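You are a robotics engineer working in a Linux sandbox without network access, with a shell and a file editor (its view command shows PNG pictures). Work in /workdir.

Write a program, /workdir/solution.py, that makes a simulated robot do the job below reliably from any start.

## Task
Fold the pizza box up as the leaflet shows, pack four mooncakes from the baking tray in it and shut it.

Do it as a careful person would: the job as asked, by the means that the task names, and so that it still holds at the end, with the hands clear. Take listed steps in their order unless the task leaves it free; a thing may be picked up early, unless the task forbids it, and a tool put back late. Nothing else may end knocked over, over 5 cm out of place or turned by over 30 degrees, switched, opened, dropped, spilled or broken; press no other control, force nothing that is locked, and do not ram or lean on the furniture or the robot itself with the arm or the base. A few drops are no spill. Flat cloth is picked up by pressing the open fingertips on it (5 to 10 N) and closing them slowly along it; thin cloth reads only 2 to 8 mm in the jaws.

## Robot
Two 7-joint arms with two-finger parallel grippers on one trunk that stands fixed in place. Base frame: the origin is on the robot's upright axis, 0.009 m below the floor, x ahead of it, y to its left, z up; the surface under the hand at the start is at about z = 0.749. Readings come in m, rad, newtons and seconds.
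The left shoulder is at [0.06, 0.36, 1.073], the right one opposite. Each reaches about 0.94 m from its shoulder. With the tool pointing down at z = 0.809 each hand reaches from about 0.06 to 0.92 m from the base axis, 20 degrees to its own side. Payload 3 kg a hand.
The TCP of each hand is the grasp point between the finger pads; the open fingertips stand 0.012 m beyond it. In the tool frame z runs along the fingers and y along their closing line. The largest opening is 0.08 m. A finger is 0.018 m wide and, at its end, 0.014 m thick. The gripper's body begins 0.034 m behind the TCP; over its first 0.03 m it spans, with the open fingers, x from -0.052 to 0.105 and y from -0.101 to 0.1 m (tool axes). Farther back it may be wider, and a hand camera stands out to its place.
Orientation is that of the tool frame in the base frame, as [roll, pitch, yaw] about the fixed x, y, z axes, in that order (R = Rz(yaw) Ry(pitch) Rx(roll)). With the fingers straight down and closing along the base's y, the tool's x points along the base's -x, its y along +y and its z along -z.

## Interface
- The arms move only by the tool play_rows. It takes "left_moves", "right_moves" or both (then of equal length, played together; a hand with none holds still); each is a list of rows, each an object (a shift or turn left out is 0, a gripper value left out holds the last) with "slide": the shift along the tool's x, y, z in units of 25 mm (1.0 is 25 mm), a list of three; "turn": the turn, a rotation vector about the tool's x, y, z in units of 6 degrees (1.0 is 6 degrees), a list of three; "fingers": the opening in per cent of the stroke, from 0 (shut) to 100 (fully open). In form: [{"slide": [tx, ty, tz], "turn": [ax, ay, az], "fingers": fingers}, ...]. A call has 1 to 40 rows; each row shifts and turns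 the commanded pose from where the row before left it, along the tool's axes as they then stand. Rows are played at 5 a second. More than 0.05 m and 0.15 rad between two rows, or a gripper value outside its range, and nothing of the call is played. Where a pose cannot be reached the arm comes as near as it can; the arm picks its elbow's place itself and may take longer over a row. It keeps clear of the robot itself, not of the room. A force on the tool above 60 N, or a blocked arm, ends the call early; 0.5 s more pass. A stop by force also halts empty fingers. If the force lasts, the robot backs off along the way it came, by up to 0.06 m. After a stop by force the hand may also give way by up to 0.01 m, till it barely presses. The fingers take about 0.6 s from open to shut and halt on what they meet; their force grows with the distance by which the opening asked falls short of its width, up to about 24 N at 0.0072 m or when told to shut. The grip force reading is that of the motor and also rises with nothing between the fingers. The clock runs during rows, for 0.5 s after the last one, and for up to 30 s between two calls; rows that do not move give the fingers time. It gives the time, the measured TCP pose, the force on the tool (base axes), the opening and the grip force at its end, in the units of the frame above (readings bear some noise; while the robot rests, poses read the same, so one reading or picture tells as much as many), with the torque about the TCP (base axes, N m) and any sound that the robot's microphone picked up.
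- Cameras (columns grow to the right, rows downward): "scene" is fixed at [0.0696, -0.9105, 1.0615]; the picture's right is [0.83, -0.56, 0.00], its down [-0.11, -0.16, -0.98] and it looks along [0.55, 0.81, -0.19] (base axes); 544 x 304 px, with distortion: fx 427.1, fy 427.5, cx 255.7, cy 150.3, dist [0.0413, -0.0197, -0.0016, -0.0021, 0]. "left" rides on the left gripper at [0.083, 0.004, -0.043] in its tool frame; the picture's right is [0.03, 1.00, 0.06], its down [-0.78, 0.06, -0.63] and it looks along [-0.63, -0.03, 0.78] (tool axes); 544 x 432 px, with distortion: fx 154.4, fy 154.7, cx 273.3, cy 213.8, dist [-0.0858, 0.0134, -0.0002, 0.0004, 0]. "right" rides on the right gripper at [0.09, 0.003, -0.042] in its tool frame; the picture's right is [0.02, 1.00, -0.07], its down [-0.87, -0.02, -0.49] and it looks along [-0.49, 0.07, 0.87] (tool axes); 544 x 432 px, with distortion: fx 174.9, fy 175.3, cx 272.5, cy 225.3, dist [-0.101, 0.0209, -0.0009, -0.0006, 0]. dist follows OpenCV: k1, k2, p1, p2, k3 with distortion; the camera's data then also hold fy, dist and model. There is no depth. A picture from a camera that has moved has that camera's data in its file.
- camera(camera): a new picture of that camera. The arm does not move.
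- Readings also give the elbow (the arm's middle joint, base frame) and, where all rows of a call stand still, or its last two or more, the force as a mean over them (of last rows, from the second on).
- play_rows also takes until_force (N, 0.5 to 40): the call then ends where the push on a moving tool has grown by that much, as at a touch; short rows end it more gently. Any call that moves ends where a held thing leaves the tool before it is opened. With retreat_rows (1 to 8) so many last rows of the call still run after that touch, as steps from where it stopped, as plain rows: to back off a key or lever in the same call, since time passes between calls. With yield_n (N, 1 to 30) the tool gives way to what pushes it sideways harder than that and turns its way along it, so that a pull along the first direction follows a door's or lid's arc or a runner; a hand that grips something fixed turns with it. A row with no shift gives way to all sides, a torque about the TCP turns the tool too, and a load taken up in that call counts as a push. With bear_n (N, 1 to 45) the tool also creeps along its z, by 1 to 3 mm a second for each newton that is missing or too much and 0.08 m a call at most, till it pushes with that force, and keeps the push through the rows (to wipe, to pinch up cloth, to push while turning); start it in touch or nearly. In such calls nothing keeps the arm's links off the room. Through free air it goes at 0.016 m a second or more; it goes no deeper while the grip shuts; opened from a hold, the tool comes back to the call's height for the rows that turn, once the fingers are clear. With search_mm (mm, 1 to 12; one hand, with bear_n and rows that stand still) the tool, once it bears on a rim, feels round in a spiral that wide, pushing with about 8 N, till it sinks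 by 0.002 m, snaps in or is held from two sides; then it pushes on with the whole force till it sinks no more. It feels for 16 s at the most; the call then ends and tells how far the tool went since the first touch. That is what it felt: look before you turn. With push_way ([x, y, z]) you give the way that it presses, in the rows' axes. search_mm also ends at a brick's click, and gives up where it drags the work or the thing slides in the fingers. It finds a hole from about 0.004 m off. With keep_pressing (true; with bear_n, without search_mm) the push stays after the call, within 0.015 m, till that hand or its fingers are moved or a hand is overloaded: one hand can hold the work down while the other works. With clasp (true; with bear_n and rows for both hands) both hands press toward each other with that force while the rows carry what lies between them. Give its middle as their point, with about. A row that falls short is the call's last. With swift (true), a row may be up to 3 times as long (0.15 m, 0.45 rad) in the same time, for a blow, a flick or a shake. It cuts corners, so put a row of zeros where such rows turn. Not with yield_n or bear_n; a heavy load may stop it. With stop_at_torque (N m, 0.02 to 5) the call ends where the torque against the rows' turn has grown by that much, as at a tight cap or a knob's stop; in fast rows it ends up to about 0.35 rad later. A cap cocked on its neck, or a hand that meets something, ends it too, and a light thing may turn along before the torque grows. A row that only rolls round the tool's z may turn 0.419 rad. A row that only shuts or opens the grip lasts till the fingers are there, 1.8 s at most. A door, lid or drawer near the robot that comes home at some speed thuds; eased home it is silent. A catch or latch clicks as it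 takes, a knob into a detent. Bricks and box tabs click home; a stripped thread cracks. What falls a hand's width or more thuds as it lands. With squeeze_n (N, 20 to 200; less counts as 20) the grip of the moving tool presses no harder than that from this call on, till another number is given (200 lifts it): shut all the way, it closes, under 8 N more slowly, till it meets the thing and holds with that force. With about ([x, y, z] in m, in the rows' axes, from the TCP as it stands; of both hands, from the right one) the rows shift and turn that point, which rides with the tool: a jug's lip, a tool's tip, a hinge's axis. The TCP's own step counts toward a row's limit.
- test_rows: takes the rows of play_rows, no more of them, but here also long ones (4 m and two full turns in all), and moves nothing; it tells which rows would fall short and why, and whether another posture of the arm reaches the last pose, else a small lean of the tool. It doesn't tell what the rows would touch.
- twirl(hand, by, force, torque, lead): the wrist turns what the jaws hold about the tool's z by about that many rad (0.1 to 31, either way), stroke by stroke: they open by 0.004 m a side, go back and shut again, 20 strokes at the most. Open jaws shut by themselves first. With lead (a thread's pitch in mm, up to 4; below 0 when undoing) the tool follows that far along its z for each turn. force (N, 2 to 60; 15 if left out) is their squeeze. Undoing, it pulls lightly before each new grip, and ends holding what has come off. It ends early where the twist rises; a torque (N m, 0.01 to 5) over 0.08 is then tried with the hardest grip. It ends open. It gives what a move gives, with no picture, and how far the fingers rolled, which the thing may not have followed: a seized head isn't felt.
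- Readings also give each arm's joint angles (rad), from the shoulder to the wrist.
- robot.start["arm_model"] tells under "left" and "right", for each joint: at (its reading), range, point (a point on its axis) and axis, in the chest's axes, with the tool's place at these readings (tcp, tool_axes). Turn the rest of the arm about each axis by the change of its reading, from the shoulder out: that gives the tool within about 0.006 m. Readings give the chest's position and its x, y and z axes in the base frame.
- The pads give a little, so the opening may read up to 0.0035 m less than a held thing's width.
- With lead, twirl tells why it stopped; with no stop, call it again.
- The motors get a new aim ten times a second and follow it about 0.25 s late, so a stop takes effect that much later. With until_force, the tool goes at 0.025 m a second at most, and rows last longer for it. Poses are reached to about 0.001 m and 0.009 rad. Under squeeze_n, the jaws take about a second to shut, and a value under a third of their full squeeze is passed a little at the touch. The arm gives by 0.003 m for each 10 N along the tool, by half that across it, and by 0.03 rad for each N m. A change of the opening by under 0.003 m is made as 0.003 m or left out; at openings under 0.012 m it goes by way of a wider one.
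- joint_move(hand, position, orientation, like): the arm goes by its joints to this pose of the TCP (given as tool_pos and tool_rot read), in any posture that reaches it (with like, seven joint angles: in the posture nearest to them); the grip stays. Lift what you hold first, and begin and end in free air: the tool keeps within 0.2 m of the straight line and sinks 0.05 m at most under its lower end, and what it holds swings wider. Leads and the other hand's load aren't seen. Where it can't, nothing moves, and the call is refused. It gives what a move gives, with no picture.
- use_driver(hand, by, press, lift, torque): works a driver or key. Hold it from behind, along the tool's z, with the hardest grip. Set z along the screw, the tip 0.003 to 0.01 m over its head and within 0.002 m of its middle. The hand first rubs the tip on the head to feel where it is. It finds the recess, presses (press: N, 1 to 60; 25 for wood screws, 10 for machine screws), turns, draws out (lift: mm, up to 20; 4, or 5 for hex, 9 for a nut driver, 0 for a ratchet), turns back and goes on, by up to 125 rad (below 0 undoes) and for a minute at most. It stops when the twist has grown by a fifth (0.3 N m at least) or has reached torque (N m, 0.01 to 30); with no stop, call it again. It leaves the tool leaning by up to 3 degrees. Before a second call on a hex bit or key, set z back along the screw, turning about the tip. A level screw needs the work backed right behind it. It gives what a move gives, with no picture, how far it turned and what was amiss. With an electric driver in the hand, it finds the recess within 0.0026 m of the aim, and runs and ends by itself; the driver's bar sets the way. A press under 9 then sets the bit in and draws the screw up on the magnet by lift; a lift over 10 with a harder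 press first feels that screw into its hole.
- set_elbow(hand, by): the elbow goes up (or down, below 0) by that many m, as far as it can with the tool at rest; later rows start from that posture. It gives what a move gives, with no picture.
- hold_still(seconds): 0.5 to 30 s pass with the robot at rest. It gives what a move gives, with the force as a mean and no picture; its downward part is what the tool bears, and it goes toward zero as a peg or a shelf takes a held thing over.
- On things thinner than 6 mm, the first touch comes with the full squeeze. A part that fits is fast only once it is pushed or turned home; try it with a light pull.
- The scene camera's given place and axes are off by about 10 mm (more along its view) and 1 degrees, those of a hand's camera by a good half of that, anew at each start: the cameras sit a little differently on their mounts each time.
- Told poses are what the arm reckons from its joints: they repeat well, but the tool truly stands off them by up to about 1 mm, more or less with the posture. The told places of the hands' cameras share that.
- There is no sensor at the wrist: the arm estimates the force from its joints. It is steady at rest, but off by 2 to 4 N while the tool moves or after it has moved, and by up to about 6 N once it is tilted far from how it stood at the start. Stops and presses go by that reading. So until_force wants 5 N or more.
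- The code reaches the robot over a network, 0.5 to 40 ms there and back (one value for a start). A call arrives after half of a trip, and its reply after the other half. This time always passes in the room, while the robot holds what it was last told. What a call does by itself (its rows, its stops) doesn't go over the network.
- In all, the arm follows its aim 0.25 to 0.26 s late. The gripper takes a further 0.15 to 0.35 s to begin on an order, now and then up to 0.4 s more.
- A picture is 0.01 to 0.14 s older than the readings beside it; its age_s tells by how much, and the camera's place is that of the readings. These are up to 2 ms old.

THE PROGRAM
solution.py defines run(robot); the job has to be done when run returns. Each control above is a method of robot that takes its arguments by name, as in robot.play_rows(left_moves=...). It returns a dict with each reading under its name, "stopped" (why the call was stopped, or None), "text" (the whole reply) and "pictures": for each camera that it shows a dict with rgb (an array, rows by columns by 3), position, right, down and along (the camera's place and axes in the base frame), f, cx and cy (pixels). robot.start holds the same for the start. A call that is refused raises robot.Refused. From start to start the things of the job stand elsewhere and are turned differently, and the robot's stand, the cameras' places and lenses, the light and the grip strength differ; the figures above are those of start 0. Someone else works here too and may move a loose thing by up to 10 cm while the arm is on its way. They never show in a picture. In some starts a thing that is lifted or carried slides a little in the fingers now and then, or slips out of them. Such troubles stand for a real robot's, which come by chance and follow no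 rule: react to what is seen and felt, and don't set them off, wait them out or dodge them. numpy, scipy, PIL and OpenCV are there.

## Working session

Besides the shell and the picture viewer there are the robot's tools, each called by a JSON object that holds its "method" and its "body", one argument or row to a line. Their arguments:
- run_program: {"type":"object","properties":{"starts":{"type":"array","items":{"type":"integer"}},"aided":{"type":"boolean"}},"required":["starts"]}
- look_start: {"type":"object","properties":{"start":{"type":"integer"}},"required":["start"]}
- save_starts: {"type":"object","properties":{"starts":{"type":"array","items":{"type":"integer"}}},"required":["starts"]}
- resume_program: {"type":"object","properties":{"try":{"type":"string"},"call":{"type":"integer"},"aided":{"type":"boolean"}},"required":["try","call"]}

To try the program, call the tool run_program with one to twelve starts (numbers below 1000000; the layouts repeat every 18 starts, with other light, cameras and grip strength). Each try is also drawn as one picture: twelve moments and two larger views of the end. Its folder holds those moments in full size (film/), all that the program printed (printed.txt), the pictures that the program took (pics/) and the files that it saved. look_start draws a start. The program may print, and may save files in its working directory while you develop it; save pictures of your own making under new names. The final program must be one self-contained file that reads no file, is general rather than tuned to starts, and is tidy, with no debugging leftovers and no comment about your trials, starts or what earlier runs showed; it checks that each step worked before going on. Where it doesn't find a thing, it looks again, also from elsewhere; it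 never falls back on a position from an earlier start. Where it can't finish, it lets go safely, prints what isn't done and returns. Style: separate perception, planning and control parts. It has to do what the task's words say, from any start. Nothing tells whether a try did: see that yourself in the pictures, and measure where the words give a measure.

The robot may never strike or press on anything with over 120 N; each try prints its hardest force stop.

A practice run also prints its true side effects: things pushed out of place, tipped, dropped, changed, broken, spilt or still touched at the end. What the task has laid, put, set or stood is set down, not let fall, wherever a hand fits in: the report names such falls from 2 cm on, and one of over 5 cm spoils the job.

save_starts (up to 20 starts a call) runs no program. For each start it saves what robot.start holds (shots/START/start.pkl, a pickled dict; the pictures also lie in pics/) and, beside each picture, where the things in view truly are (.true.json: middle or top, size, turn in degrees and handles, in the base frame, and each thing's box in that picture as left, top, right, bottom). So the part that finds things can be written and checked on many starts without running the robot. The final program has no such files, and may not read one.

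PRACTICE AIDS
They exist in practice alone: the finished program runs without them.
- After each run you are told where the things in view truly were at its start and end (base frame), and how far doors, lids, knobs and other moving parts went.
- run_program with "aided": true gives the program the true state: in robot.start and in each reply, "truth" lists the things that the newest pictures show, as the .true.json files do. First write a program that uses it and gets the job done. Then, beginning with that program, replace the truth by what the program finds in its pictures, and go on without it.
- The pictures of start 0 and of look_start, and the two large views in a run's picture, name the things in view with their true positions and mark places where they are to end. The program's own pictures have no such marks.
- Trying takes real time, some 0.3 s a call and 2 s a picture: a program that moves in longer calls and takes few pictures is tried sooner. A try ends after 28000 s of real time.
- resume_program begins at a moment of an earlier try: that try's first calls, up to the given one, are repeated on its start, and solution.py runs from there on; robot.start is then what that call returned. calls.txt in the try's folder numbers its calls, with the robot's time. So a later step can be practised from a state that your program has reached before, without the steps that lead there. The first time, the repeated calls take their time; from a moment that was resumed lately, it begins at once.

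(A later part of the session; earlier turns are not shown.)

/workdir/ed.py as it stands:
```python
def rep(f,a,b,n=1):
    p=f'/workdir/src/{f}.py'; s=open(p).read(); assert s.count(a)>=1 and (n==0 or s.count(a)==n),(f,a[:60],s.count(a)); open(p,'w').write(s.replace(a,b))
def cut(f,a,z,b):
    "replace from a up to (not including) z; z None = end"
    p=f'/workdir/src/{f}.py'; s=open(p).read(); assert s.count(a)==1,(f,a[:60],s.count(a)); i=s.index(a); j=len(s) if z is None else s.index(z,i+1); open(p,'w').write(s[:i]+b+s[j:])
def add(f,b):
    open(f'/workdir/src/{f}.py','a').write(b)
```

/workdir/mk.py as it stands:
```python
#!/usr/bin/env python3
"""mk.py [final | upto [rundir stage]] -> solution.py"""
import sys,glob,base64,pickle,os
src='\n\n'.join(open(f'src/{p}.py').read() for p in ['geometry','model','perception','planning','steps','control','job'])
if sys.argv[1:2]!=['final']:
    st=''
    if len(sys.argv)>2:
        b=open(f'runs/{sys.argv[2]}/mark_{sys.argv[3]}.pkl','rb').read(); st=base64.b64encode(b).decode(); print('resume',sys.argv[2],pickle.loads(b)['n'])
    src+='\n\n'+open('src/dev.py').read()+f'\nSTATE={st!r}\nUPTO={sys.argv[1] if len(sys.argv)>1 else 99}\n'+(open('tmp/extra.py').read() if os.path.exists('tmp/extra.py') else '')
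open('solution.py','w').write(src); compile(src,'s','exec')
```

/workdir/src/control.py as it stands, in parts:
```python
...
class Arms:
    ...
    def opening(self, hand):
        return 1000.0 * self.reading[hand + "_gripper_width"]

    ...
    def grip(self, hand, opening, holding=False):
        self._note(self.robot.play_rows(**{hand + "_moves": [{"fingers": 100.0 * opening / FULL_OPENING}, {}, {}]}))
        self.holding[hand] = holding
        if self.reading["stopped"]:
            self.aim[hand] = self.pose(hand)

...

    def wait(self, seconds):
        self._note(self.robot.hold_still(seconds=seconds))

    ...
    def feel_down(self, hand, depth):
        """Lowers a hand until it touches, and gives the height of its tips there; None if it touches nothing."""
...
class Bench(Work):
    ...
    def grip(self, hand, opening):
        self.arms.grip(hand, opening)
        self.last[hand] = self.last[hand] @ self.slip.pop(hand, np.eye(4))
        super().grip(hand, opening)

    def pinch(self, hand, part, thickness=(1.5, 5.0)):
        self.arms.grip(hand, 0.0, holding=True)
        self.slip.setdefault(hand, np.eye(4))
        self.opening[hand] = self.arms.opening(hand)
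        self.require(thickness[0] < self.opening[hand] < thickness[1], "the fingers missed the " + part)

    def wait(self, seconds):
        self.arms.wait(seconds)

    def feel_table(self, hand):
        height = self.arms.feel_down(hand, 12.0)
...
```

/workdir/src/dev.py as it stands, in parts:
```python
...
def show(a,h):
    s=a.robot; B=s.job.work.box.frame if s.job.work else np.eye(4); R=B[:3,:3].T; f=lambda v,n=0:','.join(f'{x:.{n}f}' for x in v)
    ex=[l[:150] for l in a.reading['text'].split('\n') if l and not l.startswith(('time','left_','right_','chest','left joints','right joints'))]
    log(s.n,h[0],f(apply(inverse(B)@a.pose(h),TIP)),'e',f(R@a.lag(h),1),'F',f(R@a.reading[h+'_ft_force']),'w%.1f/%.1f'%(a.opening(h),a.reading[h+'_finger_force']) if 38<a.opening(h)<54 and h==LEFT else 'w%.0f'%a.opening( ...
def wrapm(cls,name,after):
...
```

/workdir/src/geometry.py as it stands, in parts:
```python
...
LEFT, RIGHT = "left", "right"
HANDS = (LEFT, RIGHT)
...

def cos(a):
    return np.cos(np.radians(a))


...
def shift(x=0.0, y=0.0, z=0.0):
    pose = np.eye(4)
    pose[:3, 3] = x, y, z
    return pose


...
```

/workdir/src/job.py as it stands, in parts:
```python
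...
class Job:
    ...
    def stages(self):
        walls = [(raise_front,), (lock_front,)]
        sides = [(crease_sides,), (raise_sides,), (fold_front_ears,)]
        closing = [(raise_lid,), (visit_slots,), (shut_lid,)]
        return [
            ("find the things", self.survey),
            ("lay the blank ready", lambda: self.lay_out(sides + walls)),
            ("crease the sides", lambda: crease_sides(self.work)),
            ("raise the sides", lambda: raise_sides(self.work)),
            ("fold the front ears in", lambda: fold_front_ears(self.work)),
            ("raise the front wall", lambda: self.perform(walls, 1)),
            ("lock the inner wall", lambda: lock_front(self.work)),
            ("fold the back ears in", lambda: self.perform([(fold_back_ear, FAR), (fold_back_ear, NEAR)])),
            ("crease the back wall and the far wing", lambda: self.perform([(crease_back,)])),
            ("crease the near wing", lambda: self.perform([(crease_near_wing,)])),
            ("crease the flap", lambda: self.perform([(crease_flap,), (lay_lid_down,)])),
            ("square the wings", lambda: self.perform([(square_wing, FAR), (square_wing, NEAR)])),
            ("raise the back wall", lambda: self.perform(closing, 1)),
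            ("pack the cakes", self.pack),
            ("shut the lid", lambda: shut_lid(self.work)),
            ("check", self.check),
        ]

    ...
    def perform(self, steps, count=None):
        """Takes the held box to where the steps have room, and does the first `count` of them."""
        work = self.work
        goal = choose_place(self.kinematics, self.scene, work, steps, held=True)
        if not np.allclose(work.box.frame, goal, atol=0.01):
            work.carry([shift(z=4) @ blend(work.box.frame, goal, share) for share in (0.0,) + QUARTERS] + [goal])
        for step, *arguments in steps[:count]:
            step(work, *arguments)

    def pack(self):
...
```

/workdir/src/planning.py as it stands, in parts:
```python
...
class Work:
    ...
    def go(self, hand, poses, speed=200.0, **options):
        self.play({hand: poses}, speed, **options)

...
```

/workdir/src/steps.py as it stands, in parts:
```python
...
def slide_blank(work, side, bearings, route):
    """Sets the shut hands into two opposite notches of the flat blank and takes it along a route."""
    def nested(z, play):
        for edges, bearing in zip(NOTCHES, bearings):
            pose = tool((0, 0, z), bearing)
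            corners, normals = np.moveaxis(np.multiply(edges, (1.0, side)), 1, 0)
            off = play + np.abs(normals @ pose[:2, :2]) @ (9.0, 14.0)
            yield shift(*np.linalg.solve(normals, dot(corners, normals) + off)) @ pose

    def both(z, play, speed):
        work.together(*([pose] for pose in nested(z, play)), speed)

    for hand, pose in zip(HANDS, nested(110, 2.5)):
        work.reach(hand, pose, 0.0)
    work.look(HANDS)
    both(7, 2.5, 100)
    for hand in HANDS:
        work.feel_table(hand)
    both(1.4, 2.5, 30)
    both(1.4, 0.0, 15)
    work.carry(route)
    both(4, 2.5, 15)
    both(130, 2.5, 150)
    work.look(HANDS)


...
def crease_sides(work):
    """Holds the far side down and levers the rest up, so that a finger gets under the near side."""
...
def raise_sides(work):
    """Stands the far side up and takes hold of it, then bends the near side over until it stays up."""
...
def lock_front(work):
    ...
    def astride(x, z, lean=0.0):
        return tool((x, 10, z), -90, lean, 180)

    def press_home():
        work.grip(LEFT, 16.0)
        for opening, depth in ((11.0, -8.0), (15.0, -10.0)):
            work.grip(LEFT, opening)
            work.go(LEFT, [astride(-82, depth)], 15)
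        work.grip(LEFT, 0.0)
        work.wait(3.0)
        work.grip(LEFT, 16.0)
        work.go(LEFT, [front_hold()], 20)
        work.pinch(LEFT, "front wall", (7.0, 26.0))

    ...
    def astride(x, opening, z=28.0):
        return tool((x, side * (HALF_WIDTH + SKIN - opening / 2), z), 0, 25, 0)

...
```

```bash
cd /workdir && ./lk 088 | sed -n '5,36p'; ls runs/088_start30/pics
```

```text
129 l -117,10,73 e -0.5,-0.2,-0.4 F -3,0,-0 w43.5/0.1 #0,-1,1 RS74 RFE87 FW84 WT8 IW9
130 l -76,11,63 e -1.1,0.8,1.8 F -4,-0,4 w43.0/0.1 #0,-1,1 y1 RS81 RFE104 WT57 IW21
131 l -74,10,27 e 1.0,0.3,3.3 F -1,1,5 w43.6/0.0 #0,-1,1 y1 RS87 RFE93 WT66 IW69
132 l -74,10,25 e 1.0,-0.2,2.1 F -1,-1,5 w29 #0,-1,1 RS87 RFE92 WT67 IW78
134 l -81,10,15 e 0.9,0.3,1.1 F 1,-1,4 w28 #-1,-1,1 WT74 IW88
135 l -83,10,13 e -1.1,0.0,-0.2 F -2,-0,2 w9 #0,-1,1 WT70 IW110
136 l -82,10,14 e 0.2,0.1,0.1 F 1,2,2 w18 #-1,-1,1 WT67 IW103
137 l -83,10,13 e -0.8,0.3,-0.3 F -0,1,0 w11 #-0,0,1 WT67 IW110
138 l -82,12,7 e -0.4,1.6,14.5 F -10,-11,28 w11 #-0,0,1 WT69 IW109
139 l -83,12,7 e -0.8,1.5,15.0 F 0,1,1 w13 #-1,0,1 WT67 IW108
140 l -81,12,7 e 1.3,1.9,16.6 F -7,-7,30 w16 #-1,0,1 WT71 IW100
141 l -81,12,7 e 1.0,2.0,16.6 F -6,-6,33 w15 #-1,0,1 WT71 IW101
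142 wait #-1,0,1 WT70 IW107
143 l -83,12,8 e -1.2,1.7,17.1 F 2,2,3 w17 #-1,0,1 WT67 IW107
144 l -84,10,12 e -0.7,0.3,-1.9 F 1,2,-1 w17 #-1,0,2 t1 WT69 IW105
145 l -84,10,12 e -0.8,0.2,-1.8 F -1,2,1 w9 #-1,0,3 t1 WT69 IW111
146 l -83,10,13 e -0.8,-0.0,-1.3 F -3,-0,-1 w9 #0,-1,3 y1 t1 WT66 IW114
147 l -83,10,13 e -0.9,-0.0,-1.2 F -3,-1,-1 w9 #0,-1,3 y1 t1 WT66 IW114
148 l -82,10,14 e -0.4,0.2,-0.6 F 1,1,2 w14 #-1,0,2 t1 WT61 IW111
149 l -83,10,14 e -0.8,0.1,-0.8 F -2,-0,2 w11 #-0,0,2 t1 WT62 IW115
150 l -82,12,7 e -0.2,1.6,14.8 F -9,-9,30 w12 #-0,0,1 WT69 IW107
151 l -82,11,8 e -0.2,1.2,15.7 F 3,0,3 w16 #-1,0,1 WT66 IW107
152 l -81,12,7 e 0.9,1.8,16.6 F -7,-11,32 w15 #-1,0,1 WT71 IW100
153 l -81,12,7 e 0.9,1.9,16.7 F -6,-8,30 w15 #-1,0,1 WT71 IW101
154 wait #-1,0,1 WT71 IW103
155 l -82,11,8 e 0.0,1.2,17.2 F 1,0,4 w15 #-1,0,1 WT65 IW108
156 l -84,10,11 e -0.8,0.1,-2.3 F 3,1,-0 w18 #-1,0,2 t1 WT67 IW106
157 l -84,10,12 e -0.8,0.1,-1.9 F 0,0,1 w9 #-0,0,2 t1 WT66 IW114
158 l -83,10,13 e -1.3,-0.2,-1.7 F -2,0,-2 w9 #0,-1,3 t1 WT63 IW116
159 l -83,10,13 e -1.2,-0.2,-1.4 F -2,0,-1 w9 #0,-1,3 t1 WT63 IW116
160 l -82,10,13 e -0.1,0.3,-1.0 F 1,1,1 w16 #-2,-0,2 t1 WT61 IW110
161 l -83,10,13 e -0.6,0.2,-1.1 F -1,1,1 w11 #-1,0,2 t1 WT61 IW115
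156_left.json
156_left.png
233_left.json
233_left.png
234_right.json
234_right.png
235_scene.json
235_scene.png
```

```bash
cd /workdir && cat > tmp/e.py <<'E'
import sys; sys.path.insert(0,'/workdir')
from ed import *
rep('steps','''        for opening, depth in ((11.0, -8.0), (15.0, -10.0)):
            work.grip(LEFT, opening)
            work.go(LEFT, [astride(-82, depth)], 15)
''','''        for opening, depth in ((9.7, -4.0), (15.0, -10.0)):
            work.grip(LEFT, opening)
            work.go(LEFT, [astride(-83.5, depth)], 15)
''')
rep('dev',"if 38<a.opening(h)<54 and h==LEFT","if (38<a.opening(h)<43.5 or 8<a.opening(h)<14 or 44.5<a.opening(h)<50) and h==LEFT")
E
python3 tmp/e.py && ./mk.py 6 068_start30 6
```

```text
resume 068_start30 125
```

{"method": "resume_program", "body": {
  "try": "068_start30",
  "call": 125,
  "aided": true
}}

```text
start 30: the program ran to its end; ended at 282 s after 25 calls; force stops 0; side effects: cake box front is still touched; cake box inner is still touched; picture: runs/089_start30/film.png
truly, at the start (base frame, m): pizza box middle [0.549, -0.17, 0.736], turned -159.0 degrees; mooncake middle [0.648, 0.081, 0.749], turned -164.0 degrees; pizza box inside top [0.549, -0.171, 0.738], turned -159.0 degrees; mooncake middle [0.596, 0.189, 0.749], turned 63.0 degrees; mooncake middle [0.697, 0.206, 0.749], turned 19.0 degrees; mooncake middle [0.559, 0.13, 0.749], turned 106.0 degrees; pizza box back wall middle [0.589, -0.273, 0.736], turned to -0.0 degrees (shut 90.0, open 0.0); pizza box left back ear middle [0.687, -0.234, 0.736], turned to 0.0 degrees (shut 90.0, open 0.0); pizza box lid middle [0.627, -0.371, 0.736], turned to 0.0 degrees (shut 90.0, open 0.0); pizza box left lid wing middle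 [0.718, -0.339, 0.736], turned to 0.0 degrees (shut 90.0, open 0.0); pizza box left side middle [0.647, -0.131, 0.736], turned to 0.0 degrees (shut 90.0, open 0.0); pizza box right back ear middle [0.491, -0.311, 0.736], turned to 0.0 degrees (shut 90.0, open 0.0); pizza box right lid wing middle [0.54, -0.409, 0.736], turned to 0.0 degrees (shut 90.0, open 0.0); pizza box lid flap middle [0.664, -0.465, 0.736], turned to 0.0 degrees (shut 90.0, open 0.0); pizza box right side middle [0.45, -0.208, 0.736], turned to 0.0 degrees (shut 90.0, open 0.0); box leaflet middle [0.941, -0.18, 0.867], turned -90.0 degrees
truly, at the end (base frame, m): pizza box middle [0.514, -0.285, 0.736], turned 168.0 degrees; mooncake middle [0.648, 0.081, 0.749], turned -164.0 degrees; pizza box inside top [0.514, -0.287, 0.738], turned 168.0 degrees; mooncake middle [0.596, 0.189, 0.749], turned 63.0 degrees; mooncake middle [0.697, 0.206, 0.749], turned 19.0 degrees; mooncake middle [0.559, 0.13, 0.749], turned 106.0 degrees; pizza box inner wall middle [0.531, -0.207, 0.76], turned to 89.7 degrees (shut 90.0, open 0.0); pizza box front wall middle [0.533, -0.2, 0.76], turned to 89.7 degrees (shut 90.0, open 0.0); pizza box wall top middle [0.532, -0.203, 0.784], turned to 90.9 degrees (shut 90.0, open 0.0); pizza box left front ear middle [0.583, -0.215, 0.761], turned to 89.6 degrees (shut 90.0, open 0.0); pizza box right front ear middle [0.481, -0.192, 0.761], turned to 89.6 degrees (shut 90.0, open 0.0); pizza box left back ear middle [0.57, -0.41, 0.76], turned to 1.1 degrees (shut 90.0, open 0.0); pizza box left side middle [0.594, -0.302, 0.76], turned to 89.3 degrees (shut 90.0, open 0.0); pizza box right side middle [0.434, -0.267, 0.76], turned to 89.4 degrees (shut 90.0, open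 0.0); pizza box back wall middle [0.491, -0.393, 0.736], turned to -0.0 degrees (shut 90.0, open 0.0); pizza box left lid wing middle [0.561, -0.52, 0.737], turned to 1.4 degrees (shut 90.0, open 0.0)
truly, parts that move: pizza box back wall turns from 90 (shut) to 0 (open) degrees: -0 at the start, -0.3 to -0 on the way, -0 at the end; pizza box left back ear turns from 90 (shut) to 0 (open) degrees: 0 at the start, 0 to 1.1 on the way, 1.1 at the end; pizza box lid turns from 90 (shut) to 0 (open) degrees: 0 at the start, 0 to 0.1 on the way, 0 at the end; pizza box left lid wing turns from 90 (shut) to 0 (open) degrees: 0 at the start, 0 to 1.4 on the way, 1.4 at the end; pizza box left side turns from 90 (shut) to 0 (open) degrees: 0 at the start, 0 to 89.6 on the way, 89.3 at the end; pizza box right back ear turns from 90 (shut) to 0 (open) degrees: 0 at the start, -0.8 to 0 on the way, -0.8 at the end; pizza box right lid wing turns from 90 (shut) to 0 (open) degrees: 0 at the start, 0 to 0.3 on the way, 0.3 at the end; pizza box lid flap turns from 90 (shut) to 0 (open) degrees: 0 at the start, 0 to 0 on the way, 0 at the end
done 150 r 61,82,72 e 0.5,0.8,3.0 F 0,0,1 w30 #1,1,1 y1 t0
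```

```bash
cd /workdir && ./lk 089 | sed -n '10,36p'; ./mk.py
```

```text
135 l -80,11,15 e 1.5,0.5,2.0 F 1,1,4 w19 #-2,-0,1 WT83 IW80
136 l -83,11,15 e -0.6,0.8,0.7 F -2,-1,4 w9.3/26.9 #1,1,1 WT80 IW100 heard: click, click
137 l -83,11,15 e -0.6,0.7,0.7 F -2,-0,4 w9.3/27.0 #1,1,1 WT80 IW101
138 l -83,10,14 e -0.6,0.4,-0.5 F 0,0,1 w16 #-1,0,1 WT80 IW100
139 l -83,10,14 e -1.0,0.3,-0.4 F -2,-0,2 w10.0/2.5 #-0,0,1 WT80 IW100
140 l -83,12,6 e 0.5,1.7,9.3 F -5,-2,17 w10.2/3.7 #-0,0,1 WT82 IW98
141 l -83,12,6 e 0.1,1.5,9.4 F 1,1,1 w15 #-1,0,1 WT82 IW97
142 l -82,12,5 e 1.6,2.0,14.4 F -7,-8,27 w15 #-0,0,1 WT89 IW90
143 l -84,12,5 e -0.1,2.1,14.3 F -8,-10,27 w9.3/27.5 #-0,0,1 WT91 IW90
144 wait #-0,0,1 WT91 IW90
145 l -82,13,5 e 1.5,2.9,14.3 F -4,-3,26 w16 #1,1,1 WT91 IW88
146 l -83,11,12 e 0.1,0.8,-1.2 F -0,1,2 w16 #-1,0,1 WT91 IW88
147 l -83,10,13 e -0.3,0.2,-0.9 F -2,-0,3 w9.3/27.2 #-0,0,1 WT91 IW90
148 l -83,10,13 e -0.4,0.2,1.1 F -2,-1,7 w9.3/27.2 #-0,0,1 WT91 IW90
149 r 52,82,17 e 1.4,0.4,3.3 F 2,-1,-0 w30 #1,1,1 y1 
150 r 61,82,72 e 0.5,0.8,3.0 F 0,0,1 w30 #1,1,1 y1 
```

```bash
cd /workdir && cat > tmp/e.py <<'E'
import sys; sys.path.insert(0,'/workdir')
from ed import *
rep('geometry','''def cos(a):''','''class Missed(Failed):
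    """The fingers have not got hold of what they were after, and have drawn back."""


def cos(a):''')
cut('control','''    def pinch(self, hand, part''','''    def wait(self, seconds):
        self.arms.wait''','''    def pinch(self, hand, part, thickness=(1.5, 5.0)):
        self.arms.grip(hand, 0.0, holding=True)
        self.slip.setdefault(hand, np.eye(4))
        self.opening[hand] = self.arms.opening(hand)
        if not thickness[0] < self.opening[hand] < thickness[1]:
            self.grip(hand, 44.0)
            self.go(hand, [self.last[hand] @ shift(z=-70)], 60)
            raise Missed("the fingers missed the " + part)

''')
rep('job','lambda: crease_sides(self.work)','lambda: self.persist(crease_sides)')
rep('job','lambda: raise_sides(self.work)','lambda: self.persist(raise_sides)')
rep('job','''        for step, *arguments in steps[:count]:
            step(work, *arguments)
''','''        for step in steps[:count]:
            self.persist(*step)

    def persist(self, step, *arguments):
        """Does a step, and begins it anew if the fingers miss their hold."""
        for _ in range(2):
            with contextlib.suppress(Missed):
                return step(self.work, *arguments)
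        return step(self.work, *arguments)
''')
rep('job','''        for hand in HANDS:
            with contextlib.suppress(Failed):
''','''        for hand in (RIGHT, LEFT):
            with contextlib.suppress(Failed):
                if arms.holding[hand]:
                    arms.feel_down(hand, 60.0)
''')
E
python3 tmp/e.py && ./mk.py
```

```text
(no output)
```

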